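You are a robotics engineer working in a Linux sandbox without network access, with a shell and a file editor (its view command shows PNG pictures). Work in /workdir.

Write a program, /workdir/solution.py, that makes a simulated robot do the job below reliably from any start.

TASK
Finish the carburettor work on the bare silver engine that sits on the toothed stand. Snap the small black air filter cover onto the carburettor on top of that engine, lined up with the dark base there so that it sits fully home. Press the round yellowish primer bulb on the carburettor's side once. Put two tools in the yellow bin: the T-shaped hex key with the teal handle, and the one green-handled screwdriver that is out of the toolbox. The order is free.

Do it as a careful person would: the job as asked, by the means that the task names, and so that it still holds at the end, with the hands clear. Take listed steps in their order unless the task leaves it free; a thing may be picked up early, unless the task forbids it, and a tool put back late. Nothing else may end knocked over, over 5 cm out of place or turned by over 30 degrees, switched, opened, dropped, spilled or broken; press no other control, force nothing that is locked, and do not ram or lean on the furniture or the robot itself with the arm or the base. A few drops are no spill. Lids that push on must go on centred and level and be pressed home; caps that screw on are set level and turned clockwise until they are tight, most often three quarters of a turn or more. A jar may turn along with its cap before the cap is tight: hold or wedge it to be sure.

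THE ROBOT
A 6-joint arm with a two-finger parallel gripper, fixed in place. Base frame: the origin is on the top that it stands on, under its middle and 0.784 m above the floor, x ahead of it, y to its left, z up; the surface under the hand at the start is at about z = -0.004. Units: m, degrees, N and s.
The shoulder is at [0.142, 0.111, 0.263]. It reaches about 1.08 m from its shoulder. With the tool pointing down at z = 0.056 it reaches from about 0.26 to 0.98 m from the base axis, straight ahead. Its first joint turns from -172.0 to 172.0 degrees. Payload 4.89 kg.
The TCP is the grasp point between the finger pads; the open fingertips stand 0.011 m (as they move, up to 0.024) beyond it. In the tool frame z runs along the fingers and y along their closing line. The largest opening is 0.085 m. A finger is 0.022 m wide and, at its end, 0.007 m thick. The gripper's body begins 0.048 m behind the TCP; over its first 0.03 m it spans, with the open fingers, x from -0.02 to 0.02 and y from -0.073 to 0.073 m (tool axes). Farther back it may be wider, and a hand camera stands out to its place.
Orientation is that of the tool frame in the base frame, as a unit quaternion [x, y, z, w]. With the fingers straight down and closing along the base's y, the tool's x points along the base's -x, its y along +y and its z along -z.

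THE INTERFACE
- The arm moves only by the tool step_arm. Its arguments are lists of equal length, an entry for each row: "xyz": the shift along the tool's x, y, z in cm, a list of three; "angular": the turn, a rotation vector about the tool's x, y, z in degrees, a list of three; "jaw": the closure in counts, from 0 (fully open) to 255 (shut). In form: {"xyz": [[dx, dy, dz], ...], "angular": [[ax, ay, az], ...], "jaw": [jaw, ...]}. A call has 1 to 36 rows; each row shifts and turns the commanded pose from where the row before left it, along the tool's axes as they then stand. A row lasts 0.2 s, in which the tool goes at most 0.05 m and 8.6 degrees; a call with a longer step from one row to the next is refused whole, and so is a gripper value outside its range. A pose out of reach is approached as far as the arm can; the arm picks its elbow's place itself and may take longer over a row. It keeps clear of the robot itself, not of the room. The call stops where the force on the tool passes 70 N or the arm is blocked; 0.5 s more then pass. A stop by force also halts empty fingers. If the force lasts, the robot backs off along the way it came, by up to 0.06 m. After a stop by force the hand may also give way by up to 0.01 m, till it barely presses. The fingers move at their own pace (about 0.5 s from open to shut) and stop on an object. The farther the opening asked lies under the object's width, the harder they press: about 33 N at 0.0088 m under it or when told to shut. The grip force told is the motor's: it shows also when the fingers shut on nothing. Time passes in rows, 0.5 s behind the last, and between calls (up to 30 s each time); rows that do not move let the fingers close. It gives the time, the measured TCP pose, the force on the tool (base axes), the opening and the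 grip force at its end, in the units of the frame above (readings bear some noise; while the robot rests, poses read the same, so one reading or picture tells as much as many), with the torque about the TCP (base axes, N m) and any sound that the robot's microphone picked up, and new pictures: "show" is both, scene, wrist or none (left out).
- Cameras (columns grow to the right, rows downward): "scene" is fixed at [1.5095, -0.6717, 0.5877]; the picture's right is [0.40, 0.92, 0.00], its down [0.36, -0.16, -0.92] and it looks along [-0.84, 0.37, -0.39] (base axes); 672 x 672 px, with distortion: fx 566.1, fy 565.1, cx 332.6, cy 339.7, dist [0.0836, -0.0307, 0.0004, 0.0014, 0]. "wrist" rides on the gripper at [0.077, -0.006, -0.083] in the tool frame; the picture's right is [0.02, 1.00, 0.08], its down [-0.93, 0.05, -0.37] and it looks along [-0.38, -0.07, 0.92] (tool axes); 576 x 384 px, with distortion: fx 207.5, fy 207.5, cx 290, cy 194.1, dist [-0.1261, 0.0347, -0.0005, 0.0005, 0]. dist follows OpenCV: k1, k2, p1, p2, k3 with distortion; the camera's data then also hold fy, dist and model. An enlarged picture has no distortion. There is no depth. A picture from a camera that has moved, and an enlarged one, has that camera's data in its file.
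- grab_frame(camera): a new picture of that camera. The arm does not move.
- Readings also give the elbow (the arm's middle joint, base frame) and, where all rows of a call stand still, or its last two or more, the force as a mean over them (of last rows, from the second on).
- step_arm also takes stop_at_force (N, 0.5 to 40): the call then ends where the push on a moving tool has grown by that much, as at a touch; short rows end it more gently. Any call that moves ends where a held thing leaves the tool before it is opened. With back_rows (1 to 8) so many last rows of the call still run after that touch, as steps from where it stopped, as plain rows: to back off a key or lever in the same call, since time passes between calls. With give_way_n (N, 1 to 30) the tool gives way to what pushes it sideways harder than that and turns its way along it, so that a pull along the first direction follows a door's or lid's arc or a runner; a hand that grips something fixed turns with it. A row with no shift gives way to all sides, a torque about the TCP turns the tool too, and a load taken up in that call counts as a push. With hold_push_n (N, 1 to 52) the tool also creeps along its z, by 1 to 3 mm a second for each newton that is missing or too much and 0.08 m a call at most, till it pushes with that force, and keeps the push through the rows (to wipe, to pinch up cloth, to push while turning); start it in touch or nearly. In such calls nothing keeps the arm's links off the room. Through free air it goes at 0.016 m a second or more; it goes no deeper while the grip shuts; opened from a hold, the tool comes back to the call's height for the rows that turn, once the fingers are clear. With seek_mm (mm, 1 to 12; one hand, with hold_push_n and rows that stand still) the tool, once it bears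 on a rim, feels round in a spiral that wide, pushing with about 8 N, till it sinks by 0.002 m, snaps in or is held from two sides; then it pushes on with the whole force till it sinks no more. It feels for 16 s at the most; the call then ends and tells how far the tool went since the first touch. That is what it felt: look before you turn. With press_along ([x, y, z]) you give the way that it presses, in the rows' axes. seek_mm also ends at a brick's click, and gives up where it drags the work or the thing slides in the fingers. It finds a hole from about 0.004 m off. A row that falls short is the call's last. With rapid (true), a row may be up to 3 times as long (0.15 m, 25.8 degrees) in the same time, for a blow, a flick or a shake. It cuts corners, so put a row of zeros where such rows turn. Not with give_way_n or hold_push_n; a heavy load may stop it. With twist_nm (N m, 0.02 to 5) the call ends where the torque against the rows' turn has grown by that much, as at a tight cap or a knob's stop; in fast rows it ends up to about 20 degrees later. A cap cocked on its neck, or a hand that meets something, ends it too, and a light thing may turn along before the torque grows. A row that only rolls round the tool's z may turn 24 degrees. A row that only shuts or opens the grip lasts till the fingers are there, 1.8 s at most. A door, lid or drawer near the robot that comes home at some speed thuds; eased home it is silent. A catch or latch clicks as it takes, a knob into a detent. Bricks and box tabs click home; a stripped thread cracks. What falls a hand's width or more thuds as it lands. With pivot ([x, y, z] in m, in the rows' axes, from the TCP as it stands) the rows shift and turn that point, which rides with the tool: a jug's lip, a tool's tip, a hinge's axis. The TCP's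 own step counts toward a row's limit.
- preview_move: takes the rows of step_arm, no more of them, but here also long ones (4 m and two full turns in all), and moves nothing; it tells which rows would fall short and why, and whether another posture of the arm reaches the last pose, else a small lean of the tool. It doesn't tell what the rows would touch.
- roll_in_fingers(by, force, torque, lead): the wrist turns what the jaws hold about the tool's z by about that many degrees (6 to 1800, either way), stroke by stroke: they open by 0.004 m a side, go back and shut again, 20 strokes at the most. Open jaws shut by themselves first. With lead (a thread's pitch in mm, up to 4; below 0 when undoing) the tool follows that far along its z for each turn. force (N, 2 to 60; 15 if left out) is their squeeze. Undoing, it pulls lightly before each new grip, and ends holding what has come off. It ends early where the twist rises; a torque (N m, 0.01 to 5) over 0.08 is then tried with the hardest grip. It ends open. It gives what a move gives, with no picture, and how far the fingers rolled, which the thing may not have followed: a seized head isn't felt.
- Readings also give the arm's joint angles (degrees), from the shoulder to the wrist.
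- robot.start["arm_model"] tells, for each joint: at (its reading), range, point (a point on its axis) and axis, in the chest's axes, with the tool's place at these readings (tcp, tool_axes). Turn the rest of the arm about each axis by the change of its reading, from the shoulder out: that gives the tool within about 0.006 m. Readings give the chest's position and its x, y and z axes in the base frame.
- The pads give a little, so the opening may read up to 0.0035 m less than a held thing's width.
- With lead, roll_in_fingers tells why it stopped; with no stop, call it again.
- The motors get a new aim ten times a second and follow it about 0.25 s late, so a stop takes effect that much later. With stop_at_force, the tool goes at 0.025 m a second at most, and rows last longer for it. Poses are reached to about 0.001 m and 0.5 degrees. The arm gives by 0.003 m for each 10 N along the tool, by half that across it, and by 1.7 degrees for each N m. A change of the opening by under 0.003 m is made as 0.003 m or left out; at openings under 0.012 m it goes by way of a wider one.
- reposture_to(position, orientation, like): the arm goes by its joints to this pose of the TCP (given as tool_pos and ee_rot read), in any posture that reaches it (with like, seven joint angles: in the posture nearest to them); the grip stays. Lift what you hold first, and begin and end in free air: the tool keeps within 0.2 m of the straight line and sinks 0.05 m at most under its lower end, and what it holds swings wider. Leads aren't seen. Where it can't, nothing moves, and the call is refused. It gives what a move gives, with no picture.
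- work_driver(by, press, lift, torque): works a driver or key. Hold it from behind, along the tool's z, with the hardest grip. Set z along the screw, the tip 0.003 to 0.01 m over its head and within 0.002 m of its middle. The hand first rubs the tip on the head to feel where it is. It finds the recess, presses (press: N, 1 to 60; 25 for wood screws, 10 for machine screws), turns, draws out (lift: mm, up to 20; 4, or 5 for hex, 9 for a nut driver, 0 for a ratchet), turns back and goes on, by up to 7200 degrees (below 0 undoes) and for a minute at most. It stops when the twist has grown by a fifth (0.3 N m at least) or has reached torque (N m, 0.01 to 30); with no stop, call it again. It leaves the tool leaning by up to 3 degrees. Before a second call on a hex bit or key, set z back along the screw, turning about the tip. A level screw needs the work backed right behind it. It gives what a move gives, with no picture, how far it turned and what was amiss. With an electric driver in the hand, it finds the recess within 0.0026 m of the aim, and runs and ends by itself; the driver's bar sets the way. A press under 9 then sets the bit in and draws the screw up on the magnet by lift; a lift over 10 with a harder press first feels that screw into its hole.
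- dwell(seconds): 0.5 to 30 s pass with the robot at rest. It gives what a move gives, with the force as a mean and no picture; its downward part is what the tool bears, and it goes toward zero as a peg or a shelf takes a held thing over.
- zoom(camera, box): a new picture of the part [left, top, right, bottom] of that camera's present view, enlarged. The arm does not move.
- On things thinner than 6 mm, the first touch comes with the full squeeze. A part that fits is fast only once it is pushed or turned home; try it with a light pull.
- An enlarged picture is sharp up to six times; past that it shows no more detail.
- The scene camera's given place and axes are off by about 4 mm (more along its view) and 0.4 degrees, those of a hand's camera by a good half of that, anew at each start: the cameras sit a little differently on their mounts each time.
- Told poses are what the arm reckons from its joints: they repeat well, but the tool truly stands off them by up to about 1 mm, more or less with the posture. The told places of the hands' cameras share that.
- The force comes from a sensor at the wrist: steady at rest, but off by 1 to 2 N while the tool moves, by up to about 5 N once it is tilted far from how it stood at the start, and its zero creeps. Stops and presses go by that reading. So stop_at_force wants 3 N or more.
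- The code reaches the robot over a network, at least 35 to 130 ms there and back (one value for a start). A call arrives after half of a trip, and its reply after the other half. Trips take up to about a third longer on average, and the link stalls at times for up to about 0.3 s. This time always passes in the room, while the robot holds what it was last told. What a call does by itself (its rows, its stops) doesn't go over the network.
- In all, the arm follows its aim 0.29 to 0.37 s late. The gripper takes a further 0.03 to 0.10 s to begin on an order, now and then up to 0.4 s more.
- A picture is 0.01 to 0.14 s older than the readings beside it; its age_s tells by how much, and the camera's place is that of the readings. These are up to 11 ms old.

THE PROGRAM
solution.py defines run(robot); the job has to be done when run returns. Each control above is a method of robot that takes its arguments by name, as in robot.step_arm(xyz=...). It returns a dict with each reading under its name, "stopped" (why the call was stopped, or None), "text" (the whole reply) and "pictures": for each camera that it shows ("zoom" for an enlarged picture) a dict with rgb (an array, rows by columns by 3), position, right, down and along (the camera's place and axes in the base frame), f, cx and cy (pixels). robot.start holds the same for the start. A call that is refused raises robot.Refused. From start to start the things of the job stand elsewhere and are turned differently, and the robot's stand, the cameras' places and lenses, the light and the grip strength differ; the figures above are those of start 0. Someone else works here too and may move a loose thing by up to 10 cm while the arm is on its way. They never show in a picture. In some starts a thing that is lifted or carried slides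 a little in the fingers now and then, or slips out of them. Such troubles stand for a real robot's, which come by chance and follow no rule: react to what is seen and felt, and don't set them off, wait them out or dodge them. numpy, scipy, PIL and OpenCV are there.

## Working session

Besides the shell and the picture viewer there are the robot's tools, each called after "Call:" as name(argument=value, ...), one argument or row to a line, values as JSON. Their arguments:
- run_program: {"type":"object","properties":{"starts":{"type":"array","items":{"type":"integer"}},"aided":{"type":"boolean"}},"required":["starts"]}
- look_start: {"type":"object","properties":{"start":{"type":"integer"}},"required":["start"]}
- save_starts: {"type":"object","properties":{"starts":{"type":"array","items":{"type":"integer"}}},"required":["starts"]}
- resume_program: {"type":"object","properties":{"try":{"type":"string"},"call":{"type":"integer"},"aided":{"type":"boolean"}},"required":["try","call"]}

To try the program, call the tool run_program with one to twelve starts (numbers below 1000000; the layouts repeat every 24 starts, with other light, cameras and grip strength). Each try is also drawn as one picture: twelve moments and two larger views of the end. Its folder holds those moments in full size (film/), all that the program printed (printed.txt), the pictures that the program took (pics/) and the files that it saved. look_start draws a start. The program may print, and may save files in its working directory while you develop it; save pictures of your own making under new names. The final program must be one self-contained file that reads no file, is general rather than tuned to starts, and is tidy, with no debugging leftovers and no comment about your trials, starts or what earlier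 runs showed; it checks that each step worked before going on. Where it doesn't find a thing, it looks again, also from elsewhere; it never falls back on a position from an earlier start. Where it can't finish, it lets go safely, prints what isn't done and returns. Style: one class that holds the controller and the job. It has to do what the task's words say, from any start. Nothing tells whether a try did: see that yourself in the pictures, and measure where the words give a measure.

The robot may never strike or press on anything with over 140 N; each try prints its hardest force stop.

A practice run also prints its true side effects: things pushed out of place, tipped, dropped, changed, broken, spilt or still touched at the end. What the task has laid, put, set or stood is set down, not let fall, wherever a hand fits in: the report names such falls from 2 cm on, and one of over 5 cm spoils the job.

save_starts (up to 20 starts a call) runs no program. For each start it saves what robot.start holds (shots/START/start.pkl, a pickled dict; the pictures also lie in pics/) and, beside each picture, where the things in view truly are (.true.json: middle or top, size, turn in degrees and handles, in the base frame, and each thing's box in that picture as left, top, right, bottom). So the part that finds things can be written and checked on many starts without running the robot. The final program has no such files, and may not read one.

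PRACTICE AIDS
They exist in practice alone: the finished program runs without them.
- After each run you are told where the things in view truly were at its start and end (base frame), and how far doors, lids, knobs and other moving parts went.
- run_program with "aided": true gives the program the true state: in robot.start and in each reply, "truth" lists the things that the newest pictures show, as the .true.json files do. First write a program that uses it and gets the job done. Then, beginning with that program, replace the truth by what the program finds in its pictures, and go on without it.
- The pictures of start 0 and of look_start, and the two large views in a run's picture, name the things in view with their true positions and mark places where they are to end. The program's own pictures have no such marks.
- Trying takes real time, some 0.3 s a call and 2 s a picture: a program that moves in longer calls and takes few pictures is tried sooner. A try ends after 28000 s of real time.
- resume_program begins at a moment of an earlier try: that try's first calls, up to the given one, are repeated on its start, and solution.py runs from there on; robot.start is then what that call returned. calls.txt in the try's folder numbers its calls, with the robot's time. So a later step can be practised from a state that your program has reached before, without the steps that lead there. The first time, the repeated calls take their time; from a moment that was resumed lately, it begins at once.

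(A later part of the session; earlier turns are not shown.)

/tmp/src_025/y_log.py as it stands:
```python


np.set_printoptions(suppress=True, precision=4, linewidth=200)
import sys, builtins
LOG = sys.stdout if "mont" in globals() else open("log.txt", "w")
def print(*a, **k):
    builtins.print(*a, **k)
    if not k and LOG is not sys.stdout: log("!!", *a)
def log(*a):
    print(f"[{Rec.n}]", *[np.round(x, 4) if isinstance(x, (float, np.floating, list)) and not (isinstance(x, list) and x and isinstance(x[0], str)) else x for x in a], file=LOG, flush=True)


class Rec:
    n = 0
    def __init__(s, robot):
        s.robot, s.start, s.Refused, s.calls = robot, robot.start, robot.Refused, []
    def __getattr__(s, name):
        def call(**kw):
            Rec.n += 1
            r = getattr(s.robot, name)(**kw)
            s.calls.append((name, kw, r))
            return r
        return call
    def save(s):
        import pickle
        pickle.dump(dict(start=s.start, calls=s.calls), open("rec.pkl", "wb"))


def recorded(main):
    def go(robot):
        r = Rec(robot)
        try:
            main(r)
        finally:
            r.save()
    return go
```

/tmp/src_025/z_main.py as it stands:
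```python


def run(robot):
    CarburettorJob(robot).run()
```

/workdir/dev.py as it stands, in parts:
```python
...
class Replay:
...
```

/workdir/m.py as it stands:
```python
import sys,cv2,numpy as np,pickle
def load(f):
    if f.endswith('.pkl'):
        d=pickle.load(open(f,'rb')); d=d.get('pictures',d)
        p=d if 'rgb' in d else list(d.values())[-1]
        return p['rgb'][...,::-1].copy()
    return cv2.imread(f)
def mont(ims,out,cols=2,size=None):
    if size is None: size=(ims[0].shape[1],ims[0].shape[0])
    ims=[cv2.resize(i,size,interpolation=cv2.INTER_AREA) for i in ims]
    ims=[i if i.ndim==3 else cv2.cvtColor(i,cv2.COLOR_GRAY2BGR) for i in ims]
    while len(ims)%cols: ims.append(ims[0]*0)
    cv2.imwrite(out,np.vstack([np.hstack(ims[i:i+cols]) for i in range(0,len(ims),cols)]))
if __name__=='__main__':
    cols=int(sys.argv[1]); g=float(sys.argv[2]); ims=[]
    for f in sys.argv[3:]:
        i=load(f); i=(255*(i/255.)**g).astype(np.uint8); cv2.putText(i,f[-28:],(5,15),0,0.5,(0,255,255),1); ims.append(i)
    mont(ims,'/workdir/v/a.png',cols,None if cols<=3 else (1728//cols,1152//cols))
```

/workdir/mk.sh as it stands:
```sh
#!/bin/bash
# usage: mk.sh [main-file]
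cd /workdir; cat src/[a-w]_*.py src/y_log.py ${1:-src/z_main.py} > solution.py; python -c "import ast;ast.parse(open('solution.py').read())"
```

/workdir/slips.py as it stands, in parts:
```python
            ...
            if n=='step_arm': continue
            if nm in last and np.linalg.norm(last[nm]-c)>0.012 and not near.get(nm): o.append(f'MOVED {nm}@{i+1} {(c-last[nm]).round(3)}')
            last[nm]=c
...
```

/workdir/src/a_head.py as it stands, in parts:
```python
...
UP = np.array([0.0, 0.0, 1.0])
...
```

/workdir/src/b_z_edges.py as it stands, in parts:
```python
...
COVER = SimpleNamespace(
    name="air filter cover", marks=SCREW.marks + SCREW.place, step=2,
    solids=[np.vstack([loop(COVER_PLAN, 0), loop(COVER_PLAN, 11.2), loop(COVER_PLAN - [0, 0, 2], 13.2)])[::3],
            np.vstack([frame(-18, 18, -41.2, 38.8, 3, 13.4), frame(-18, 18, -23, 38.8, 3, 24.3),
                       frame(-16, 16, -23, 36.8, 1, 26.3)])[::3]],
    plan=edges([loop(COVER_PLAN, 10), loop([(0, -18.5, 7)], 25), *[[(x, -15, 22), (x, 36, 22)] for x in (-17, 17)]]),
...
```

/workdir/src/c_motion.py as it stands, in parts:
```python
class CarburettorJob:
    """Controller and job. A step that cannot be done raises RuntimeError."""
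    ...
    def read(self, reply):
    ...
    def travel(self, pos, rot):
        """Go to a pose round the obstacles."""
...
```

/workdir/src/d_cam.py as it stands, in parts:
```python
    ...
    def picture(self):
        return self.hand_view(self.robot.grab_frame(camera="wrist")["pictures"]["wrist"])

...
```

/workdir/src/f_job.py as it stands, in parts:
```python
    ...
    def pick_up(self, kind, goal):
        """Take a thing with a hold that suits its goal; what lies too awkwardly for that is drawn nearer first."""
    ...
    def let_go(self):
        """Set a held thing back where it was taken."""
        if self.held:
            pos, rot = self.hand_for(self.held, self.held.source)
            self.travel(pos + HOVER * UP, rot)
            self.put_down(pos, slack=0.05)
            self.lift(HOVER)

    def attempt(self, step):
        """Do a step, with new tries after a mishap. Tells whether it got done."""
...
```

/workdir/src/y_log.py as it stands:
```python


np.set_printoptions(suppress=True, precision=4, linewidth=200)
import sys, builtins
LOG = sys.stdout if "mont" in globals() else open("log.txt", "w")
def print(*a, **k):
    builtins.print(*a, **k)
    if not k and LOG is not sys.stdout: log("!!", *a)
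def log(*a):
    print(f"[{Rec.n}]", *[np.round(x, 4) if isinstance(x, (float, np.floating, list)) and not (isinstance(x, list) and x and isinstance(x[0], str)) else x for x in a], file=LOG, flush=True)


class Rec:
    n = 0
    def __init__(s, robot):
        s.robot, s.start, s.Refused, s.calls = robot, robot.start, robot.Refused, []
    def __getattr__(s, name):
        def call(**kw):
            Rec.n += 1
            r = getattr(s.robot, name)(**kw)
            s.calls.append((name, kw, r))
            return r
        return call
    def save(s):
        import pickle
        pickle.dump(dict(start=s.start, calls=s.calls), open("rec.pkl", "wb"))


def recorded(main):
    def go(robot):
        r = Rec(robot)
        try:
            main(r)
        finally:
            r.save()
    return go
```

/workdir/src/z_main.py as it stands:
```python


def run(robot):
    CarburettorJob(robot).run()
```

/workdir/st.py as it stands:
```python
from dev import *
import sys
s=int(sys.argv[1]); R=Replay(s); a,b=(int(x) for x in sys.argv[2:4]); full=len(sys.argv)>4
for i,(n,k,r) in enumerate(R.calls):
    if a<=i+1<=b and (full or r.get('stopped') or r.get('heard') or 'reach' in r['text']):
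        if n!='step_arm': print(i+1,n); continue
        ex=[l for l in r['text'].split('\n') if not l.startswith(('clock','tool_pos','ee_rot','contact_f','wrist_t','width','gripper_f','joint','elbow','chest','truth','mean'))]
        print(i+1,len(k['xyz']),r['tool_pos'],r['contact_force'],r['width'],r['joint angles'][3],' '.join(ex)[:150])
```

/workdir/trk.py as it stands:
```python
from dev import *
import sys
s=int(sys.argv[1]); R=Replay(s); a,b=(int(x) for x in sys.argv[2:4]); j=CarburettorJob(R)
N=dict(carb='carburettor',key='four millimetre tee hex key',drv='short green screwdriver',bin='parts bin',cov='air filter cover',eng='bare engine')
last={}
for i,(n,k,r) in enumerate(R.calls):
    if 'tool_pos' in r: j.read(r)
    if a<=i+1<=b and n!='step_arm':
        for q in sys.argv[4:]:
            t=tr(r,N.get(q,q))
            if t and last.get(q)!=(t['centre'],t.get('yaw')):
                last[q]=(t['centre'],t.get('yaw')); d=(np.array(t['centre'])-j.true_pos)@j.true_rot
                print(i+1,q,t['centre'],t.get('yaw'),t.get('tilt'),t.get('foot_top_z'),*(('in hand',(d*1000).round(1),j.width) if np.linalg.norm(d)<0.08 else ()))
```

```bash
cd /workdir && sed -i "s/if nm in last and np/if nm not in ('spark plug boot','ignition lead') and nm in last and np/" slips.py && python slips.py 027; for s in 18 23 22; do echo == $s; grep -E "drag|shift|!!|air filter|screw \[|astray" runs/027_start$s/log.txt | cut -c1-170; done; grep -E "hex key" runs/027_start18/log.txt | cut -c1-100
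```

```text
027 11 {'key': [(31, 18, 4.4)], 'drv': [(33, 16, 18.8)], 'cov': [(8, 9, 62.0)]} []
027 18 {'key': [(-26, 20, 4.6)], 'drv': [(-34, 19, 18.9)], 'cov': [(-8, 7, 61.9)]} []
027 22 {'key': [(-31, 14, 4.4)], 'drv': [(-35, 16, 16.8)], 'cov': [(6, 12, 59.2), (7, 15, 58.0)]} ['OUT@202']
027 23 {'key': [(-28, 17, 4.6)], 'drv': [(34, 16, 18.6)], 'cov': [(-6, 7, 61.9)]} []
== 18
[61] shift hex key [-0.0725 -0.0037  0.0418] 0.733 [ 0.1367 -0.655  -0.7431] by [-0.0417  0.2364  0.    ] 1.243
[73] drag from [0.0006 0.0002 0.    ] [-0.07 -1.44  4.75]
[74] drag to [-0.0002 -0.0002  0.    ] [ 0.5 -1.7  3.5]
[160] air filter cover [ 0.5062 -0.6757 -0.0075  4.5624] 1.3109 1
[160] plan air filter cover 0.1536 (np.float64(0.15358114066401243), array([-0.    ,  0.008 ,  0.0203]), array([ 0., -0., -1.]))
[163] air filter cover [ 0.5067 -0.675  -0.0075  4.5639] 1.0304 1
[170] gripped air filter cover 0.0619 [-0.45  0.16  0.69] 37.4 [-0.0001 -0.0001  0.0002]
[176] screw [0.125  0.9208 0.    ] 1.2364
== 23
[69] air filter cover [ 0.0787 -0.9841 -0.0011  2.1794] 1.0863 1
[73] shift yellow bin [0.0655 0.0448 0.1415] 0.587 [ 0.309  -0.006  -0.9511] by [-0.1532  0.1286  0.    ] 1.0125
[158] astray [-0.1546  0.1283  0.      0.0025]
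[158] shift yellow bin [0.0659 0.0449 0.1416] 0.587 [ 0.309  -0.006  -0.9511] by [ 0.1548 -0.1282  0.    ] 0.587
[179] astray [ 0.0037 -0.0015  0.     -0.007 ]
[184] air filter cover [ 0.078  -0.9845 -0.0011  2.1685] 1.2671 1
[184] plan air filter cover inf None
[184] shift air filter cover [0.0108 0.0102 0.0487] 1.2662 [ 0.7287 -0.3515 -0.5878] by [-0.1685  0.1414  0.    ] 2.1703
[194] drag from [ 0.001  -0.0006  0.0007] [2.93 5.87 5.39]
[195] drag to [-0.0005 -0.001   0.0008] [3.6 3.4 3.8]
[202] air filter cover [-0.0817 -0.8523 -0.0011  2.0015] 1.3905 1
[202] plan air filter cover 0.0 (np.float64(0.0), array([-0.    ,  0.008 ,  0.0203]), array([ 0., -0., -1.]))
[204] air filter cover [-0.0812 -0.8513 -0.0011  1.9842] 0.997 1
[212] gripped air filter cover 0.0619 [-0.77  0.97 -0.59] 35.9 [-0.0002  0.0003  0.0002]
[218] screw [1.1105 3.1899 0.    ] 1.2345
== 22
[73] air filter cover [ 0.3417 -0.3704 -0.0021  1.4752] 1.3716 1
[77] shift yellow bin [-0.0699 -0.0444  0.1363] 1.1734 [ 0.2379 -0.1716 -0.956 ] by [-0.1839  0.1543  0.    ] 2.2102
[165] astray [-0.1519  0.1718  0.     -6.2697]
[165] shift yellow bin [-0.0707 -0.0442  0.1362] 1.1734 [ 0.2379 -0.1716 -0.956 ] by [ 0.1523 -0.1708  0.    ] 1.1734
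[186] astray [0.0025 0.005  0.     0.1256]
[191] air filter cover [ 0.3414 -0.3691 -0.0021  1.4754] 1.2507 1
[191] plan air filter cover 0.4834 (np.float64(0.48342138379368305), array([0.    , 0.0068, 0.0214]), array([-0.    ,  0.1045, -0.9945]))
[193] air filter cover [ 0.3422 -0.37   -0.0021  1.4746] 1.3407 1
[201] gripped air filter cover 0.0616 [-0.25  0.65 -0.54] 33.7 [0.0003 0.0003 0.    ]
[202] !! Trying again: the air filter cover slipped out of the fingers.
[209] air filter cover [ 0.3478 -0.3706 -0.0021  1.453 ] 1.3009 1
[209] plan air filter cover 0.2776 (np.float64(0.2776313330537198), array([0.    , 0.0068, 0.0214]), array([-0.    ,  0.1045, -0.9945]))
[211] air filter cover [ 0.3481 -0.3712 -0.0021  1.4566] 1.3512 1
[218] gripped air filter cover 0.0612 [-0.06  0.34 -0.54] 33.6 [ 0.0004 -0.      0.0002]
[224] screw [-0.2617 -3.2587  0.    ] 0.6836
[232] screw [0.1992 4.3529 0.    ] 1.2458
[56] plan hex key 0.3287 (np.float64(0.12566370614359174), array([-0.0297,  0.    ,  0.0265]), array
[61] hex key [ 0.033  -1.1079 -0.0075  4.3945] 1.0407 1.0
[61] plan hex key inf None
[61] shift hex key [-0.0725 -0.0037  0.0418] 0.733 [ 0.1367 -0.655  -0.7431] by [-0.0417  0.2364  0.
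[81] hex key [-0.0078 -0.8715 -0.0075  4.4058] 1.1477 1.0
[81] plan hex key 0.6076 (np.float64(0.12566370614359174), array([-0.0297, -0.    ,  0.0265]), array
[83] hex key [-0.0093 -0.8717 -0.0075  4.3968] 1.2163 1.0
[90] gripped hex key 0.0046 [-0.81  0.23  0.48] 34.5 [-0.0002 -0.0002 -0.0003]
[102] put down hex key [-0.0006  0.001  -0.0009] [-1.79  1.    6.54]
[120] hex key [ 0.1144 -0.3431 -0.0056 -2.9278] 1.3613 1.0
```

```bash
cd /workdir && python st.py 22 196 203 full; python st.py 22 214 247 full; python trk.py 22 190 247 cov; grep -E "gripped" runs/027_start22/log.txt; python - <<'E'
from dev import *
R=Replay(22,'027'); print(R.calls[201][2]['text'][:700])
for i,(n,k,r) in enumerate(R.calls):
    if r.get('gripper_force',0)>15 and r['width']>0.002 and i<200: print(i+1,r['width'],r['gripper_force'],end=' | ')
E
```

```text
196 1 [0.3344, -0.372, 0.0226] [0.2, 0.6, 0.2] 0.0648 127.8 
197 4 [0.3344, -0.372, 0.0227] [0.1, 0.5, 0.3] 0.0648 127.8 
198 4 [0.3352, -0.3692, 0.0196] [0.3, 0.5, 0.0] 0.0648 128.0 
199 4 [0.3352, -0.3692, 0.0196] [0.2, 0.6, 0.0] 0.0648 128.0 
200 1 [0.3357, -0.3691, 0.0193] [-0.4, 0.4, -0.6] 0.0616 128.0 
201 2 [0.3357, -0.3691, 0.0193] [-0.1, 0.5, -0.5] 0.0616 128.0 
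202 4 [0.3356, -0.3687, 0.0884] [-0.4, 0.8, -0.4] 0.0 127.0 stopped in row 4: the held thing left the tool; the commanded pose is now the measured one
203 6 [0.3357, -0.3685, 0.1983] [-0.1, 0.6, -0.7] 0.0 121.3 
214 1 [0.3416, -0.3706, 0.0207] [-0.7, 0.3, 0.1] 0.0652 127.1 
215 4 [0.3416, -0.3706, 0.0207] [-0.8, 0.4, 0.2] 0.0652 127.1 
216 4 [0.3417, -0.3705, 0.0193] [-0.5, 0.6, 0.2] 0.0652 127.1 
217 1 [0.3417, -0.3704, 0.0195] [0.3, 0.5, -0.4] 0.0612 127.1 
218 2 [0.3417, -0.3704, 0.0195] [-0.3, 0.1, -0.6] 0.0612 127.1 
219 4 [0.3416, -0.3704, 0.0889] [-0.3, 0.7, -1.3] 0.0612 126.0 
220 36 [0.5055, -0.3221, 0.3996] [0.1, -0.3, -0.6] 0.0592 90.5 
221 10 [0.5548, -0.2865, 0.3631] [0.1, 0.2, -0.4] 0.0592 91.4 
222 zoom
223 7 [0.4882, -0.2306, 0.3399] [0.9, 0.2, -0.7] 0.058 111.4 
224 zoom
225 6 [0.4908, -0.233, 0.3183] [0.1, 1.0, 1.5] 0.058 113.4 
226 4 [0.4902, -0.2323, 0.317] [-0.2, 1.1, 0.1] 0.058 113.7 
227 3 [0.4904, -0.2325, 0.3169] [-0.3, 1.2, 6.6] 0.058 113.8 
228 3 [0.4906, -0.2327, 0.3168] [-1.5, 2.1, 11.2] 0.058 113.8 
229 3 [0.4907, -0.2328, 0.3167] [-2.8, 3.1, 18.0] 0.058 113.9 
230 3 [0.4907, -0.2328, 0.3166] [-2.4, 1.9, 22.5] 0.058 114.1 
231 3 [0.4905, -0.2329, 0.3164] [-1.0, 4.0, 29.0] 0.058 114.3 
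232 zoom
233 5 [0.4906, -0.2319, 0.3188] [0.4, 0.3, -1.3] 0.058 113.5 
234 2 [0.4906, -0.2319, 0.3269] [0.7, 0.6, -0.8] 0.058 112.6 
235 4 [0.487, -0.23, 0.3269] [0.0, 0.3, -0.7] 0.058 113.1 
236 4 [0.487, -0.2301, 0.3268] [-0.2, -0.1, -0.8] 0.058 113.1 
237 4 [0.4872, -0.2302, 0.3257] [0.2, 0.9, -0.7] 0.058 113.2 
238 3 [0.4873, -0.2298, 0.3236] [0.3, 0.6, -0.5] 0.058 113.5 
239 3 [0.4874, -0.23, 0.3216] [0.2, 0.3, -0.2] 0.058 113.7 
240 3 [0.4875, -0.2302, 0.32] [0.1, 0.5, 4.3] 0.058 113.9 
241 3 [0.4873, -0.2299, 0.3199] [-0.3, -0.4, 9.2] 0.058 114.1 
242 3 [0.4873, -0.2303, 0.319] [0.1, -1.9, 12.7] 0.058 114.3 heard: snap
243 3 [0.4873, -0.2304, 0.3189] [-0.1, -0.7, 18.8] 0.058 114.3 
244 1 [0.4873, -0.2303, 0.3192] [0.2, 0.5, -1.7] 0.058 113.9 
245 1 [0.4874, -0.2303, 0.32] [-0.3, 0.7, 0.6] 0.0704 113.8 
246 4 [0.4871, -0.23, 0.3899] [0.5, 0.9, -0.8] 0.0704 105.7 
247 5 [0.4873, -0.2301, 0.4703] [-0.1, 0.5, -0.5] 0.0704 94.4 
190 cov [0.341, -0.371, 0.012] 84.0 0 [-0.002, 0.025]
206 cov [0.347, -0.372, 0.012] 83.0 0 [-0.002, 0.025]
222 cov [0.549, -0.283, 0.351] -131.0 10 [0.33, 0.371] in hand [ 6.6 -1.1 12.1] 0.0592
224 cov [0.483, -0.228, 0.324] -127.0 6 [0.306, 0.341] in hand [ 7.3 -1.  15.3] 0.058
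232 cov [0.486, -0.23, 0.299] -126.0 1 [0.285, 0.314] in hand [ 7.3 -0.4 16.7] 0.058
[86] gripped yellow bin 0.0088 [ 0.03  0.8  -0.05] 0.3 [ 0.     -0.0001 -0.    ]
[112] gripped hex key 0.0044 [-0.22 -0.02 -1.08] 29.8 [0.0001 0.0005 0.0001]
[146] gripped screwdriver 0.0188 [-0.4   0.49 -0.07] 33.4 [-0.0001  0.0005 -0.0004]
[175] gripped yellow bin 0.0084 [0.86 0.51 0.41] 0.0 [-0.0003  0.0008 -0.    ]
[201] gripped air filter cover 0.0616 [-0.25  0.65 -0.54] 33.7 [0.0003 0.0003 0.    ]
[218] gripped air filter cover 0.0612 [-0.06  0.34 -0.54] 33.6 [ 0.0004 -0.      0.0002]
clock: 385.1
tool_pos: [0.3356, -0.3687, 0.0884]
ee_rot: [0.997, -0.048, -0.052, -0.003]
contact_force: [-0.4, 0.8, -0.4]
wrist_torque: [-0.08, -0.06, -0.01]
width: 0.0
gripper_force: 24.8
joint angles: [-67.2, 19.9, 0.0, 127.0, 144.0, 95.3, 118.4]
elbow: [0.1221, -0.131, 0.6631]
joints allow a turn about the tool's z of: [50.0, -290.0]
chest position: [-0.0001, -0.0001, 0.2633]
chest axes: [[1.0, 0.0, 0.0], [0.0, 1.0, 0.0], [0.0, 0.0, 1.0]]
stopped in row 4: the held thing left the tool; the commanded pose is now the measured one
111 0.0044 29.7 | 112 0.0044 29.8 | 113 0.0044 30.6 | 114 0.0044 30.5 | 116 0.0044 30.8 | 117 0.0044 29.8 | 118 0.0044 30.4 | 119 0.0044 31.0 | 120 0.0044 30.0 | 121 0.0044 30.3 | 122 0.0044 30.0 | 123 0.0044 30.1 | 145 0.0188 33.7 | 146 0.0188 33.4 | 147 0.0188 33.7 | 148 0.0168 34.0 | 150 0.0168 33.6 | 151 0.0168 33.9 | 152 0.0168 33.6 | 153 0.0168 33.3 | 200 0.0616 33.2 | 
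```

```bash
cd /workdir && cat > wid.py <<'E'
from dev import *
import re,sys
for f in sorted(glob.glob(f'runs/{sys.argv[1]}_start*/rec.pkl')):
    run,s=re.findall(r'(\d+)_start(\d+)',f)[0]
    R=Replay(s,run); o='';w=None
    for i,(n,k,r) in enumerate(R.calls):
        if n!='step_arm': continue
        held=r['gripper_force']>15 and r['width']>0.002 and k['jaw'][-1]==255
        if held and w is None: w=r['width']; o+=f' [{w*1000:.1f}'; t0=r['clock']
        elif held and abs(r['width']-w)>0.0005: w=r['width']; o+=f' {w*1000:.1f}@{i+1}/{len(k["xyz"])}'
        elif not held and w is not None: w=None; o+=(f' OUT@{i+1} z{r["tool_pos"][2]:.2f}' if k['jaw'][-1]==255 else '')+f' {r["clock"]-t0:.0f}s]'
    print(run,s,o)
E
python wid.py '01[89]'; python wid.py '02[0-57]'
```

```text
018 0  [4.5 76s] [18.9 57s] [18.9 56s] [55.5 28s]
018 1  [4.4 26s] [18.9 22s] [56.4 36s]
018 2  [4.3 66s] [4.3 97s] [4.3 90s] [56.4 31s]
018 3  [4.4 28s] [16.7 29s] [56.3 31s]
018 4  [4.3 68s] [4.3 69s] [18.8 32s] [53.1 51.9@176/16 30s]
018 5  [4.3 27s] [18.8 27s] [56.0 76s]
019 0  [4.5 33s] [3.9 4.5@107/3 3.9@108/3 31s] [55.2 28s]
019 2  [2.7 10s] [4.3 32s] [55.1 32s]
019 4  [4.3 28s] [18.8 18.3@103/30 16.8@107/3 34s] [56.0 51.3@137/36 48s]
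019 6  [4.4 30s] [17.8 17.0@96/2 30s] [56.2 35s]
019 7  [4.4 30s] [17.6 22s] [55.2 34s]
019 8  [4.3 25s] [17.3 32s] [52.4 51s]
020 10 
020 11  [3.2 9s] [4.4 27s] [54.0 36s]
020 12  [4.3 28s] [18.7 24s] [56.4 54.5@128/36 34s]
020 13  [21.5 20.7@68/4 19.9@69/36 20.7@93/15 65s] [20.3 26s] [18.7 16.8@139/31 19s] [53.8 52.3@161/4 50.3@162/36 48.8@163/4 56s]
020 14  [4.3 27s] [18.7 29s] [55.4 54.0@148/36 54s]
020 15  [4.4 28s] [18.8 33s] [56.4 35s]
020 16  [4.4 27s] [18.8 24s] [56.8 36s]
020 9  [4.3 42s] [18.7 35s] [56.9 33s]
021 17  [4.4 24s] [18.8 23s] [56.4
021 19  [4.5 3.9@76/4 4.5@82/3 26s] [18.9 24s] [56.4
021 20  [4.4 39s] [18.8 31s] [56.4
021 21  [4.3 16s] [4.3 16s] [4.3 14s] [4.3 15s] [4.3 14s] [4.3 16s] [4.3 16s] [4.3 15s] [4.3 16s] [4.3 16s] [4.3 OUT@321 z0.03 1s] [4.3 OUT@324 z0.02 1s] [4.3 16s] [4.3 14s] [4.3 14s] [4.3 16s] [4.3 OUT@436 z0.03 2s] [4.3 10s] [4.3 14s] [4.3 15s] [4.3 16s] [4.3 16s] [17.2 18s] [18.7 14s] [18.7 14s] [18.7 16s] [18.7 16s] [18.7 16s] [18.7 14s] [18.7 15s] [18.7 16s] [18.7 16s] [18.7 16s] [18.7 15s] [18.7 14s] [18.7 15s] [18.7 14s] [18.7 16s] [18.7 16s] [18.7 16s] [18.7 14s] [18.7 15s] [18.7 14s] [18.7 14s] [18.7 16s] [18.7 16s] [55.8 34s]
021 22  [4.4 17s] [4.4 16s] [4.4 16s] [4.4 15s] [4.4 16s] [4.4 14s] [4.4 16s] [4.4 15s] [4.4 16s] [4.4 14s] [4.4 14s] [4.4 14s] [4.4 15s] [4.4 15s] [4.4 16s] [4.4 15s] [4.4 13s] [4.4 14s] [18.8 16s] [18.8 15s] [18.8 15s] [18.8 14s] [18.8 15s] [18.8 14s] [18.8 15s] [18.8 14s] [18.8 15s] [18.8 16s] [18.8 16s] [18.8 14s] [18.8 14s] [18.8 15s] [18.8 15s] [18.8 14s] [18.8 13s] [18.8 16s] [18.8 16s] [18.8 16s] [18.8 16s] [18.8 14s] [18.8 14s] [18.8 15s] [57.2 55.2@1131/36 103s]
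022 22 
023 19 
024 11 
024 4 
025 10  [4.4 38s] [4.4 34s] [56.8 47s]
025 18  [18.9 26s] [56.7 32s]
025 23  [2.7 10s] [4.6 36s] [2.7 7s] [4.2 35s]
025 26  [2.8 9s] [4.3 27s] [17.0 16.4@157/31 38s] [2.8 9s] [55.5 30s]
025 35  [3.2 9s] [4.5 23s] [18.9 22s] [3.2 9s] [57.0 49.6@216/36 OUT@219 z0.33 16s] [54.7 17s]
025 45  [4.4 26s] [16.9 22s] [55.9 33s]
025 46  [4.3 35s] [18.7 26s] [56.9 53.3@220/36 53s]
027 11  [3.2 10s] [4.4 28s] [18.8 33s] [3.2 10s] [62.0 34s]
027 18  [4.6 27s] [18.9 28s] [61.9 33s]
027 22  [4.4 26s] [18.8 16.8@148/26 21s] [61.6 OUT@202 z0.09 3s] [61.2 59.2@220/36 58.0@223/7 45s]
027 23  [2.7 10s] [4.6 24s] [18.6 23s] [2.7 10s] [61.9 36s]
```

```bash
cd /workdir && cat > inhand.py <<'E'
from dev import *
import re,sys
NM={'four millimetre tee hex key':'key','short green screwdriver':'drv','air filter cover':'cov'}
for f in sorted(glob.glob(f'runs/{sys.argv[1]}_start*/rec.pkl')):
    run,s=re.findall(r'(\d+)_start(\d+)',f)[0]
    R=Replay(s,run); j=CarburettorJob(R); o='';last={}; g=None
    if len(R.calls)>400: continue
    for i,(n,k,r) in enumerate(R.calls):
        if n=='step_arm':
            j.read(r); held=r['gripper_force']>15 and r['width']>0.002 and k['jaw'][-1]==255
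            if held and g is None and last:
                nm=min(last,key=lambda q:np.linalg.norm(last[q]-j.true_pos)); g=(nm,(last[nm]-j.true_pos)@j.true_rot); seen=None
                if np.linalg.norm(g[1])>0.08: g=('x',0)
            if not held: g=None
        else:
            for t in r.get('truth') or []:
                if t['name'] in NM:
                    nm=NM[t['name']]; last[nm]=np.array(t['centre'])
                    if g and g[0]==nm:
                        d=(((last[nm]-j.true_pos)@j.true_rot-g[1])*1000).round(0).astype(int)
                        if seen is None or abs(d-seen).max()>2: o+=f' {nm}{d.tolist()}'; seen=d
    print(run,s,o)
E
python inhand.py '01[89]'; python inhand.py '02[0157]'
```

```text
018 0  key[-1, 0, 0] drv[-1, 0, -1] drv[-1, -2, 0] cov[-1, 0, -1]
018 1  key[-2, -3, 1] drv[-1, 0, 0] cov[0, 0, 0]
018 2  key[0, 1, 0] drv[0, 0, 0] drv[0, 0, 1] cov[0, 0, -1]
018 3  key[0, 0, -1] drv[1, 1, -1] cov[-1, 1, 0]
018 4  key[2, 1, -1] key[1, 0, -2] drv[2, 1, -1] cov[3, 2, 1]
018 5  key[0, 0, 1] drv[0, 1, 0] cov[0, 2, 0] cov[1, 1, -3] cov[3, 1, -6]
019 0  key[0, 2, -1] drv[0, 0, 1] cov[0, -3, 0]
019 2  key[0, -1, -1] cov[-1, 1, 0]
019 4  key[2, 2, 1] drv[1, 1, 1] cov[8, 4, 6]
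019 6  key[0, 1, 0] drv[0, -1, 0] cov[0, 3, 0]
019 7  key[1, 2, 0] drv[0, 1, -1] cov[1, 1, 0]
019 8  key[0, -1, 0] drv[1, 0, 0] cov[1, -1, 0]
020 10 
020 11  key[1, 3, 0] cov[0, 1, -1]
020 12  key[1, -2, 0] drv[0, 0, 0] cov[5, 1, 2]
020 13  key[-12, 2, 18] key[-3, 4, 7] drv[0, 0, 0] cov[11, 4, 3]
020 14  key[0, 2, 0] drv[0, 2, 0] cov[3, 2, 3]
020 15  key[-1, -1, 1] drv[-1, 1, 0] cov[0, 2, -1]
020 16  key[0, 0, 0] drv[0, 1, 0] cov[1, 2, 0]
020 9  key[0, 0, -3] drv[0, -1, 0] cov[0, 0, 0]
021 17  key[0, 0, 1] drv[0, -2, 1]
021 19  key[0, -1, 1] drv[-1, 1, 1]
021 20  key[-1, -1, 2] drv[-1, 1, 0]
025 10  key[0, -3, 0] drv[-1, 0, 1] cov[-1, -1, 0]
025 18  drv[1, -1, 1] cov[-1, 0, 0]
025 23  key[-1, -1, 0] drv[-1, 0, 0]
025 26  key[0, 1, 0] drv[0, 2, -1] cov[0, 1, 1]
025 35  key[0, 0, -4] drv[-1, 0, 0] cov[-12, 1, 8]
025 45  key[0, 1, -2] drv[0, 2, 5] cov[0, 0, 0]
025 46  key[1, 1, 3] drv[1, 0, 0] cov[-9, 0, 5]
027 11  key[1, 0, 0] drv[-1, 0, 0] cov[1, 1, 0]
027 18  key[0, -1, 0] drv[0, 0, 0] cov[-1, 0, 0]
027 22  key[-1, 2, 0] drv[1, 2, 5] cov[0, -2, 5] cov[1, -2, 8]
027 23  key[-1, 0, 0] drv[-1, 1, 1] cov[-1, 2, 0]
```

```bash
cd /workdir && cat > x2.py <<'E'
@recorded
def run(robot):
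    j = CarburettorJob(robot)
    j.attempt(j.get_bearings)
    def cycle():
        pos, rot = j.pick_up(COVER, j.seating)
        j.travel(pos + 0.03 * UP, rot)
        j.picture()
        j.let_go()
    for i in range(4):
        j.attempt(cycle)
E
./mk.sh x2.py
```

```text
(no output)
```

Call:
run_program(
  starts=[4,12,14,35],
  aided=true,
)

```text
start 4: the program ran to its end; ended at 437 s after 229 calls; force stops 0; side effects: filter cover tipped; picture: runs/028_start4/film.png
truly, at the start (base frame, m): carburettor middle [0.459, -0.17, 0.261], turned 60.0 degrees; primer bulb middle [0.469, -0.129, 0.258], slid to -0.0 (shut 0.0, open 0.006); four millimetre tee hex key middle [0.788, 0.199, 0.001], turned 92.0 degrees; parts bin middle [0.79, -0.562, 0.054], turned -6.0 degrees; short green screwdriver middle [0.798, -0.351, 0.0], turned -114.0 degrees; choke lever middle [0.489, -0.191, 0.271], turned to 0.0 degrees (shut 0.0, open 40.0); left carburettor screw middle [0.459, -0.17, 0.258], turned 60.0 degrees; right carburettor screw middle [0.446, -0.143, 0.258], turned 60.0 degrees; throttle lever middle [0.436, -0.136, 0.258], turned to -0.0 degrees (shut 0.0, open 60.0); intake block middle [0.453, -0.156, 0.233], turned 60.0 degrees; starter cup middle [0.48, -0.182, 0.194], turned to 0.0 degrees (shut 0.0, open 360.0); bare engine middle [0.465, -0.176, 0.197], turned 60.0 degrees; spark plug middle [0.395, -0.115, 0.182], turned 60.0 degrees; stop switch wire middle [0.387, -0.24, 0.204]; sprocket engine stand middle [0.463, -0.161, 0.062], turned 95.0 degrees
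truly, at the end (base frame, m): carburettor middle [0.459, -0.17, 0.261], turned 60.0 degrees; primer bulb middle [0.469, -0.129, 0.258], slid to -0.0 (shut 0.0, open 0.006); four millimetre tee hex key middle [0.788, 0.199, 0.001], turned 92.0 degrees; parts bin middle [0.79, -0.562, 0.054], turned -6.0 degrees; short green screwdriver middle [0.798, -0.351, 0.0], turned -114.0 degrees; spark plug middle [0.395, -0.115, 0.182], turned 60.0 degrees; throttle lever middle [0.436, -0.136, 0.258], turned to -0.0 degrees (shut 0.0, open 60.0); intake block middle [0.453, -0.156, 0.233], turned 60.0 degrees; stop switch wire middle [0.387, -0.24, 0.204]; bare engine middle [0.465, -0.176, 0.197], turned 60.0 degrees; starter cup middle [0.48, -0.182, 0.194], turned to 0.0 degrees (shut 0.0, open 360.0); sprocket engine stand middle [0.463, -0.161, 0.062], turned 95.0 degrees
truly, parts that move: primer bulb slides from 0 (shut) to 6 (open) mm: -0 at the start, -0 to -0 on the way, -0 at the end; choke lever turns from 0 (shut) to 40 (open) degrees: 0 at the start, 0 to 0 on the way, 0 at the end; throttle lever turns from 0 (shut) to 60 (open) degrees: -0 at the start, -0 to -0 on the way, -0 at the end; starter cup turns from 0 (shut) to 360 (open) degrees: 0 at the start, 0 to 0 on the way, 0 at the end
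Trying again: the air filter cover slipped out of the fingers.
Trying again: the air filter cover slipped out of the fingers.
Trying again: stopped on the way: the arm fell short.
Trying again: stopped on the way: the arm fell short.
Trying again: stopped on the way: the arm fell short.
Trying again: stopped on the way: the arm fell short.
Trying again: stopped on the way: the arm fell short.
Trying again: stopped on the way: the arm fell short.
Trying again: stopped on the way: the arm fell short.
Trying again: stopped on the way: the arm fell short.
Trying again: stopped on the way: the arm fell short.
Trying again: stopped on the way: the arm fell short.
Trying again: stopped on the way: the arm fell short.
Trying again: stopped on the way: the arm fell short.
Trying again: stopped on the way: the arm fell short.
Trying again: stopped on the way: the arm fell short.
Trying again: stopped on the way: the arm fell short.
Trying again: stopped on the way: the arm fell short.

start 12: the program ran to its end; ended at 516 s after 317 calls; force stops 0; side effects: filter cover tipped; picture: runs/028_start12/film.png
truly, at the start (base frame, m): carburettor middle [0.849, -0.231, 0.261], turned -78.0 degrees; primer bulb middle [0.87, -0.268, 0.258], slid to -0.0 (shut 0.0, open 0.006); four millimetre tee hex key middle [0.757, -0.697, 0.0], turned 76.0 degrees; parts bin middle [0.306, -0.284, 0.052], turned 124.0 degrees; short green screwdriver middle [0.696, -0.485, 0.0], turned 132.0 degrees; choke lever middle [0.812, -0.236, 0.27], turned to 0.0 degrees (shut 0.0, open 40.0); starter cup middle [0.825, -0.237, 0.194], turned to 0.0 degrees (shut 0.0, open 360.0); stop switch wire middle [0.855, -0.131, 0.204]
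truly, at the end (base frame, m): carburettor middle [0.849, -0.231, 0.261], turned -78.0 degrees; primer bulb middle [0.87, -0.268, 0.258], slid to -0.0 (shut 0.0, open 0.006); four millimetre tee hex key middle [0.757, -0.697, 0.0], turned 76.0 degrees; parts bin middle [0.306, -0.284, 0.052], turned 124.0 degrees; short green screwdriver middle [0.696, -0.485, 0.0], turned 132.0 degrees; engine cover middle [0.801, 0.215, 0.094], turned -101.0 degrees; spark plug boot middle [0.8, 0.27, 0.152], turned -101.0 degrees; red engine middle [0.812, 0.233, 0.054], turned -101.0 degrees; ignition lead middle [0.844, 0.283, 0.134]; red stop wire middle [0.86, 0.276, 0.118]; slotted cylinder cover middle [0.821, 0.097, 0.018], turned -61.0 degrees; spark plug socket middle [0.607, 0.255, 0.072], turned 130.0 degrees; tin lid middle [0.566, 0.224, 0.087], turned -28.0 degrees; wire brush middle [0.591, 0.246, 0.073], turned 130.0 degrees; sealant tube middle [0.567, 0.251, 0.065], turned -42.0 degrees; stop switch wire middle [0.855, -0.131, 0.204]
truly, parts that move: primer bulb slides from 0 (shut) to 6 (open) mm: -0 at the start, -0 to -0 on the way, -0 at the end; choke lever turns from 0 (shut) to 40 (open) degrees: 0 at the start, 0 to 0 on the way, 0 at the end; starter cup turns from 0 (shut) to 360 (open) degrees: 0 at the start, 0 to 0 on the way, 0 at the end; throttle lever turns from 0 (shut) to 60 (open) degrees: -0 at the start, -0 to -0 on the way, -0 at the end; red pliers handle turns from 0 (shut) to 32 (open) degrees: 0 at the start, 0 to 0 on the way, 0 at the end; toolbox lid turns from 0 (shut) to 180 (open) degrees: 180 at the start, 180 to 180 on the way, 180 at the end; toolbox hasp turns from 186 (shut) to 0 (open) degrees: -0 at the start, -0 to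 -0 on the way, -0 at the end; toolbox handle turns from 0 (shut) to 95 (open) degrees: 0 at the start, 0 to 0 on the way, 0 at the end
Trying again: the air filter cover slipped out of the fingers.
Giving up for now: the air filter cover is nowhere to be seen.
Giving up for now: the air filter cover is nowhere to be seen.
Giving up for now: the air filter cover is nowhere to be seen.

start 14: the program ran to its end; ended at 813 s after 487 calls; force stops 0; side effects: filter cover tipped; picture: runs/028_start14/film.png
truly, at the start (base frame, m): carburettor middle [0.491, -0.226, 0.26], turned 58.0 degrees; primer bulb middle [0.502, -0.185, 0.257], slid to -0.0 (shut 0.0, open 0.006); four millimetre tee hex key middle [0.674, -0.015, -0.001], turned 54.0 degrees; parts bin middle [0.788, -0.42, 0.051], turned 39.0 degrees; short green screwdriver middle [0.828, -0.158, -0.001], turned 9.0 degrees; right carburettor screw middle [0.479, -0.198, 0.257], turned 58.0 degrees; choke lever middle [0.521, -0.248, 0.269], turned to 0.0 degrees (shut 0.0, open 40.0); left carburettor screw middle [0.491, -0.225, 0.257], turned 58.0 degrees; throttle lever middle [0.47, -0.191, 0.257], turned to -0.0 degrees (shut 0.0, open 60.0); intake block middle [0.485, -0.211, 0.232], turned 58.0 degrees; starter cup middle [0.512, -0.238, 0.193], turned to 0.0 degrees (shut 0.0, open 360.0); bare engine middle [0.497, -0.232, 0.196], turned 58.0 degrees; spark plug middle [0.429, -0.168, 0.181], turned 58.0 degrees; stop switch wire middle [0.417, -0.293, 0.203]; sprocket engine stand middle [0.495, -0.217, 0.061], turned 93.0 degrees
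truly, at the end (base frame, m): carburettor middle [0.491, -0.226, 0.26], turned 58.0 degrees; primer bulb middle [0.502, -0.185, 0.257], slid to -0.0 (shut 0.0, open 0.006); four millimetre tee hex key middle [0.674, -0.015, -0.001], turned 54.0 degrees; parts bin middle [0.788, -0.42, 0.051], turned 39.0 degrees; short green screwdriver middle [0.828, -0.158, -0.001], turned 9.0 degrees; air filter cover middle [0.229, -0.362, 0.004], turned -110.0 degrees; slotted cylinder cover middle [0.287, -0.503, 0.017], turned 73.0 degrees; engine cover middle [0.214, -0.578, 0.093], turned 35.0 degrees; red engine middle [0.194, -0.583, 0.053], turned 35.0 degrees; stop switch wire middle [0.417, -0.293, 0.203]; ignition lead middle [0.135, -0.597, 0.133]; spark plug boot middle [0.176, -0.618, 0.151], turned 35.0 degrees; spark plug middle [0.429, -0.168, 0.181], turned 58.0 degrees; bare engine middle [0.497, -0.232, 0.196], turned 58.0 degrees; sprocket engine stand middle [0.495, -0.217, 0.061], turned 93.0 degrees; starter cup middle [0.512, -0.238, 0.193], turned to 0.0 degrees (shut 0.0, open 360.0)
truly, parts that move: primer bulb slides from 0 (shut) to 6 (open) mm: -0 at the start, -0 to -0 on the way, -0 at the end; choke lever turns from 0 (shut) to 40 (open) degrees: 0 at the start, 0 to 0 on the way, 0 at the end; throttle lever turns from 0 (shut) to 60 (open) degrees: -0 at the start, -0 to -0 on the way, -0 at the end; starter cup turns from 0 (shut) to 360 (open) degrees: 0 at the start, 0 to 0 on the way, 0 at the end; teal pliers handle turns from 0 (shut) to 32 (open) degrees: -0 at the start, -0 to -0 on the way, -0 at the end; red pliers handle turns from 0 (shut) to 32 (open) degrees: 0 at the start, 0 to 0 on the way, 0 at the end; degreaser spray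 trigger turns from 0 (shut) to 20 (open) degrees: -0 at the start, -0 to -0 on the way, -0 at the end
Trying again: the air filter cover slipped out of the fingers.
Trying again: the fingers met something over the air filter cover.
Trying again: the fingers met something over the air filter cover.
Trying again: the air filter cover slipped out of the fingers.
Trying again: no way to bring the air filter cover to its place.
Trying again: no way to bring the air filter cover to its place.
Trying again: the air filter cover is no longer where it was.
Trying again: the air filter cover is no longer where it was.
Trying again: the air filter cover is no longer where it was.
Trying again: the air filter cover is no longer where it was.
Trying again: the air filter cover is no longer where it was.
Trying again: the air filter cover is no longer where it was.
Trying again: the air filter cover is no longer where it was.
Trying again: the air filter cover is no longer where it was.
Trying again: the air filter cover is no longer where it was.
Trying again: the air filter cover is no longer where it was.
Trying again: the air filter cover is no longer where it was.
Trying again: the air filter cover is no longer where it was.

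start 35: the program ran to its end; ended at 257 s after 170 calls; force stops 0; side effects: filter cover is still touched; picture: runs/028_start35/film.png
truly, at the start (base frame, m): carburettor middle [0.522, -0.199, 0.261], turned 58.0 degrees; primer bulb middle [0.533, -0.158, 0.258], slid to -0.0 (shut 0.0, open 0.006); four millimetre tee hex key middle [0.813, 0.165, 0.0], turned 179.0 degrees; parts bin middle [0.889, -0.508, 0.049], turned -23.0 degrees; short green screwdriver middle [0.914, -0.257, 0.0], turned 31.0 degrees; throttle lever middle [0.5, -0.164, 0.258], turned to -0.0 degrees (shut 0.0, open 60.0); right carburettor screw middle [0.51, -0.171, 0.258], turned 58.0 degrees; left carburettor screw middle [0.522, -0.198, 0.258], turned 58.0 degrees; choke lever middle [0.552, -0.221, 0.27], turned to 0.0 degrees (shut 0.0, open 40.0); intake block middle [0.516, -0.184, 0.233], turned 58.0 degrees; spark plug middle [0.46, -0.142, 0.182], turned 58.0 degrees; starter cup middle [0.543, -0.211, 0.194], turned to 0.0 degrees (shut 0.0, open 360.0); bare engine middle [0.529, -0.205, 0.197], turned 58.0 degrees; ignition lead middle [0.613, 0.219, 0.123]; spark plug boot middle [0.644, 0.251, 0.145], turned 113.0 degrees; spare engine spark plug middle [0.645, 0.257, 0.124], turned 113.0 degrees
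truly, at the end (base frame, m): carburettor middle [0.522, -0.199, 0.261], turned 58.0 degrees; primer bulb middle [0.533, -0.158, 0.258], slid to -0.0 (shut 0.0, open 0.006); four millimetre tee hex key middle [0.813, 0.165, 0.0], turned 179.0 degrees; parts bin middle [0.889, -0.508, 0.049], turned -23.0 degrees; short green screwdriver middle [0.914, -0.257, 0.0], turned 31.0 degrees; air filter cover middle [0.528, -0.209, 0.317], turned -122.0 degrees; choke lever middle [0.552, -0.221, 0.27], turned to 0.0 degrees (shut 0.0, open 40.0); intake block middle [0.516, -0.184, 0.233], turned 58.0 degrees; starter cup middle [0.543, -0.211, 0.194], turned to 0.0 degrees (shut 0.0, open 360.0); bare engine middle [0.529, -0.205, 0.197], turned 58.0 degrees; stop switch wire middle [0.448, -0.27, 0.218]; sprocket engine stand middle [0.527, -0.19, 0.062], turned 93.0 degrees; oily cotton rag middle [0.734, -0.122, 0.006]; slotted cylinder cover middle [0.33, -0.462, 0.018], turned 71.0 degrees
truly, parts that move: primer bulb slides from 0 (shut) to 6 (open) mm: -0 at the start, -0 to -0 on the way, -0 at the end; throttle lever turns from 0 (shut) to 60 (open) degrees: -0 at the start, -0 to -0 on the way, -0 at the end; choke lever turns from 0 (shut) to 40 (open) degrees: 0 at the start, 0 to 0 on the way, 0 at the end; starter cup turns from 0 (shut) to 360 (open) degrees: 0 at the start, 0 to 0 on the way, 0 at the end; red pliers handle turns from 0 (shut) to 32 (open) degrees: 0 at the start, 0 to 0 on the way, 0 at the end; degreaser spray trigger turns from 0 (shut) to 20 (open) degrees: -0 at the start, -0 to -0 on the way, -0 at the end
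Trying again: the air filter cover slipped out of the fingers.
Trying again: no clear way for the arm.
Trying again: no clear way for the arm.
Trying again: no clear way for the arm.
Trying again: no clear way for the arm.
Trying again: no clear way for the arm.
Trying again: no clear way for the arm.
Trying again: no clear way for the arm.
Trying again: no clear way for the arm.
Trying again: no clear way for the arm.
Trying again: no clear way for the arm.
Trying again: no clear way for the arm.
Trying again: no clear way for the arm.
Trying again: no clear way for the arm.
Trying again: no clear way for the arm.
Trying again: no clear way for the arm.
Trying again: no clear way for the arm.
Trying again: no clear way for the arm.
Trying again: no clear way for the arm.
Trying again: no clear way for the arm.
Trying again: no clear way for the arm.
Trying again: no clear way for the arm.
Trying again: no clear way for the arm.
Trying again: no clear way for the arm.
```

```bash
cd /workdir && python wid.py 028; sed -i 's/len(R.calls)>400/len(R.calls)>600/' inhand.py; python inhand.py 028; for s in 4 12 14 35; do echo == $s; grep -E "plan|!!|gripped" runs/028_start$s/log.txt | head -9| cut -c1-150; python trk.py $s 0 500 cov | head -12; done
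```

```text
028 12  [61.2 37s] [61.7 59.5@92/4 OUT@96 z0.17 21s]
028 14  [59.8 55.4@63/36 34s] [55.1 OUT@88 z0.09 3s] [57.6 54.7@129/36 OUT@132 z0.39 20s]
028 35  [62.1 60.5@72/4 58.2@73/36 OUT@76 z0.35 15s] [60.2 57.9@135/2 57.0@158/2 54.4@161/2
028 4  [57.7 54.8@66/17 37s] [57.7 OUT@95 z0.16 4s] [60.3 59.2@114/36 OUT@117 z0.43 17s]
028 12  cov[1, 0, 0] cov[2, 0, 5]
028 14  cov[6, 0, 6] cov[-4, 2, 4]
028 35  cov[0, 2, 8] cov[0, 0, 1] cov[-5, 0, 1] cov[-10, 0, 0]
028 4  cov[5, 1, 4] cov[1, 0, 3]
== 4
[53] plan air filter cover 1.5541 (np.float64(1.5540871165311163), array([-0.    , -0.0063,  0.0219]), array([ 0.    ,  0.1045, -0.9945]))
[63] gripped air filter cover 0.0577 [-0.4   0.42  0.39] 34.6 [-0.      0.0006 -0.0003]
[83] plan air filter cover 1.9337 (np.float64(1.9336894799994646), array([-0.    , -0.0071,  0.0228]), array([ 0.    ,  0.2079, -0.9781]))
[93] gripped air filter cover 0.0577 [ 0.35  0.   -0.35] 34.7 [ 0.0004 -0.0005  0.0008]
[95] !! Trying again: the air filter cover slipped out of the fingers.
[102] plan air filter cover 0.2513 (np.float64(0.25132741228718347), array([-0.    ,  0.0061,  0.0222]), array([ 0.    ,  0.2079, -0.9781]))
[112] gripped air filter cover 0.0603 [-0.04  0.57  0.58] 34.7 [-0.0006  0.0006  0.0008]
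[117] !! Trying again: the air filter cover slipped out of the fingers.
[125] !! Trying again: stopped on the way: the arm fell short.
31 cov [0.31, -0.329, 0.005] 91.0 0 [-0.008, 0.019]
67 cov [0.466, -0.179, 0.323] -120.0 3 [0.307, 0.339] in hand [11.8  0.5 13.8] 0.0548
80 cov [0.303, -0.33, 0.005] 91.0 0 [-0.008, 0.019]
99 cov [0.286, -0.295, 0.005] 25.0 0 [-0.008, 0.019]
116 cov [0.46, -0.177, 0.321] -121.0 2 [0.305, 0.336] in hand [-8.4  0.7 11.9] 0.0592
121 cov [0.276, -0.542, 0.015] -29.0 131 [-0.019, 0.049]
== 12
[49] plan air filter cover 0.1351 (np.float64(0.13508980594297149), array([-0.    ,  0.0068,  0.0214]), array([ 0.    ,  0.1045, -0.9945]))
[59] gripped air filter cover 0.0612 [-0.05 -0.3   0.19] 34.4 [-0.0001  0.0006  0.0002]
[81] plan air filter cover 0.0775 (np.float64(0.0775208506614026), array([-0.    ,  0.008 ,  0.0203]), array([ 0., -0., -1.]))
[91] gripped air filter cover 0.0617 [-0.07 -0.4   0.14] 34.6 [0.0001 0.0002 0.0009]
[96] !! Trying again: the air filter cover slipped out of the fingers.
[187] !! Giving up for now: the air filter cover is nowhere to be seen.
[252] !! Giving up for now: the air filter cover is nowhere to be seen.
[317] !! Giving up for now: the air filter cover is nowhere to be seen.
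26 cov [0.84, -0.024, 0.005] -48.0 0 [-0.008, 0.019]
63 cov [0.842, -0.227, 0.324] 102.0 1 [0.31, 0.338] in hand [-5.9 -0.   8.4] 0.0612
78 cov [0.837, -0.022, 0.005] -48.0 0 [-0.008, 0.019]
95 cov [0.843, -0.227, 0.318] 102.0 3 [0.303, 0.333] in hand [-7.6 -0.2 13.4] 0.0595
119 cov [0.526, 0.097, 0.005] 119.0 180 [-0.008, 0.019]
== 14
[51] plan air filter cover 1.3549 (np.float64(1.354930250261618), array([-0.    , -0.001 ,  0.0225]), array([ 0.    ,  0.2079, -0.9781]))
[61] gripped air filter cover 0.0598 [-0.18  0.7   0.05] 45.0 [-0.     -0.      0.0003]
[77] plan air filter cover 1.4909 (np.float64(1.4908739494834098), array([ 0.    , -0.0063,  0.0219]), array([-0.    ,  0.1045, -0.9945]))
[87] gripped air filter cover 0.0551 [-0.16  1.07 -0.5 ] 44.0 [ 0.     -0.0005  0.0001]
[88] !! Trying again: the air filter cover slipped out of the fingers.
[95] plan air filter cover 1.7025 (np.float64(1.7025215066024018), array([ 0.    , -0.001 ,  0.0225]), array([-0.    ,  0.2079, -0.9781]))
[99] !! Trying again: the fingers met something over the air filter cover.
[106] plan air filter cover 1.6242 (np.float64(1.6242111190478234), array([-0.    , -0.001 ,  0.0225]), array([ 0.    ,  0.2079, -0.9781]))
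[111] !! Trying again: the fingers met something over the air filter cover.
31 cov [0.342, -0.387, 0.004] 87.0 0 [-0.009, 0.018]
65 cov [0.501, -0.237, 0.317] -121.0 1 [0.302, 0.331] in hand [ 6.1  0.4 17.4] 0.0554
74 cov [0.334, -0.386, 0.004] 88.0 0 [-0.009, 0.018]
92 cov [0.345, -0.39, 0.004] 78.0 0 [-0.009, 0.018]
131 cov [0.498, -0.235, 0.321] -122.0 3 [0.305, 0.337] in hand [-11.    0.3  15.2] 0.0547
136 cov [0.269, -0.403, 0.004] -110.0 180 [-0.009, 0.018]
198 cov [0.268, -0.403, 0.004] -110.0 180 [-0.009, 0.018]
287 cov [0.229, -0.362, 0.004] -110.0 180 [-0.009, 0.018]
== 35
[61] plan air filter cover 1.3957 (np.float64(1.395651685228119), array([0.    , 0.0092, 0.0214]), array([-0.    , -0.1045, -0.9945]))
[71] gripped air filter cover 0.0621 [0.48 0.03 0.91] 43.0 [-0.0003 -0.0002 -0.0001]
[76] !! Trying again: the air filter cover slipped out of the fingers.
[112] plan air filter cover 1.2566 (np.float64(1.256637061435917), array([0.    , 0.0145, 0.0207]), array([-0.   , -0.866, -0.5  ]))
[122] gripped air filter cover 0.0602 [1.37 0.36 1.87] 41.7 [-0.0002 -0.0001 -0.0001]
[123] !! Trying again: no clear way for the arm.
[124] !! Trying again: no clear way for the arm.
[125] !! Trying again: no clear way for the arm.
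[128] !! Trying again: no clear way for the arm.
39 cov [0.39, -0.355, 0.005] 96.0 0 [-0.008, 0.019]
75 cov [0.522, -0.206, 0.318] -122.0 6 [0.301, 0.336] in hand [ 8.2  0.4 17.1] 0.0582
80 cov [0.449, -0.32, 0.005] -178.0 0 [-0.008, 0.019]
128 cov [0.523, -0.206, 0.326] -121.0 0 [0.312, 0.34] in hand [ 0.8 -0.4 17.4] 0.0602
134 cov [0.523, -0.206, 0.327] -121.0 0 [0.313, 0.34] in hand [ 1.2 -0.3 16.9] 0.0602
137 cov [0.525, -0.207, 0.322] -121.0 2 [0.307, 0.337] in hand [-4.2 -0.1 17.5] 0.0579
141 cov [0.525, -0.208, 0.322] -121.0 2 [0.307, 0.336] in hand [-4.2 -0.8 17.3] 0.0579
144 cov [0.525, -0.207, 0.321] -121.0 2 [0.306, 0.336] in hand [-4.4 -0.2 17.8] 0.0579
147 cov [0.525, -0.207, 0.322] -121.0 2 [0.307, 0.337] in hand [-4.1  0.1 17.5] 0.0579
150 cov [0.525, -0.207, 0.321] -121.0 2 [0.306, 0.336] in hand [-4.9  0.1 18. ] 0.0579
154 cov [0.526, -0.207, 0.321] -121.0 2 [0.306, 0.336] in hand [-4.6  0.3 17.5] 0.0579
160 cov [0.526, -0.208, 0.32] -121.0 2 [0.304, 0.335] in hand [-6.2 -0.4 17.6] 0.057
```

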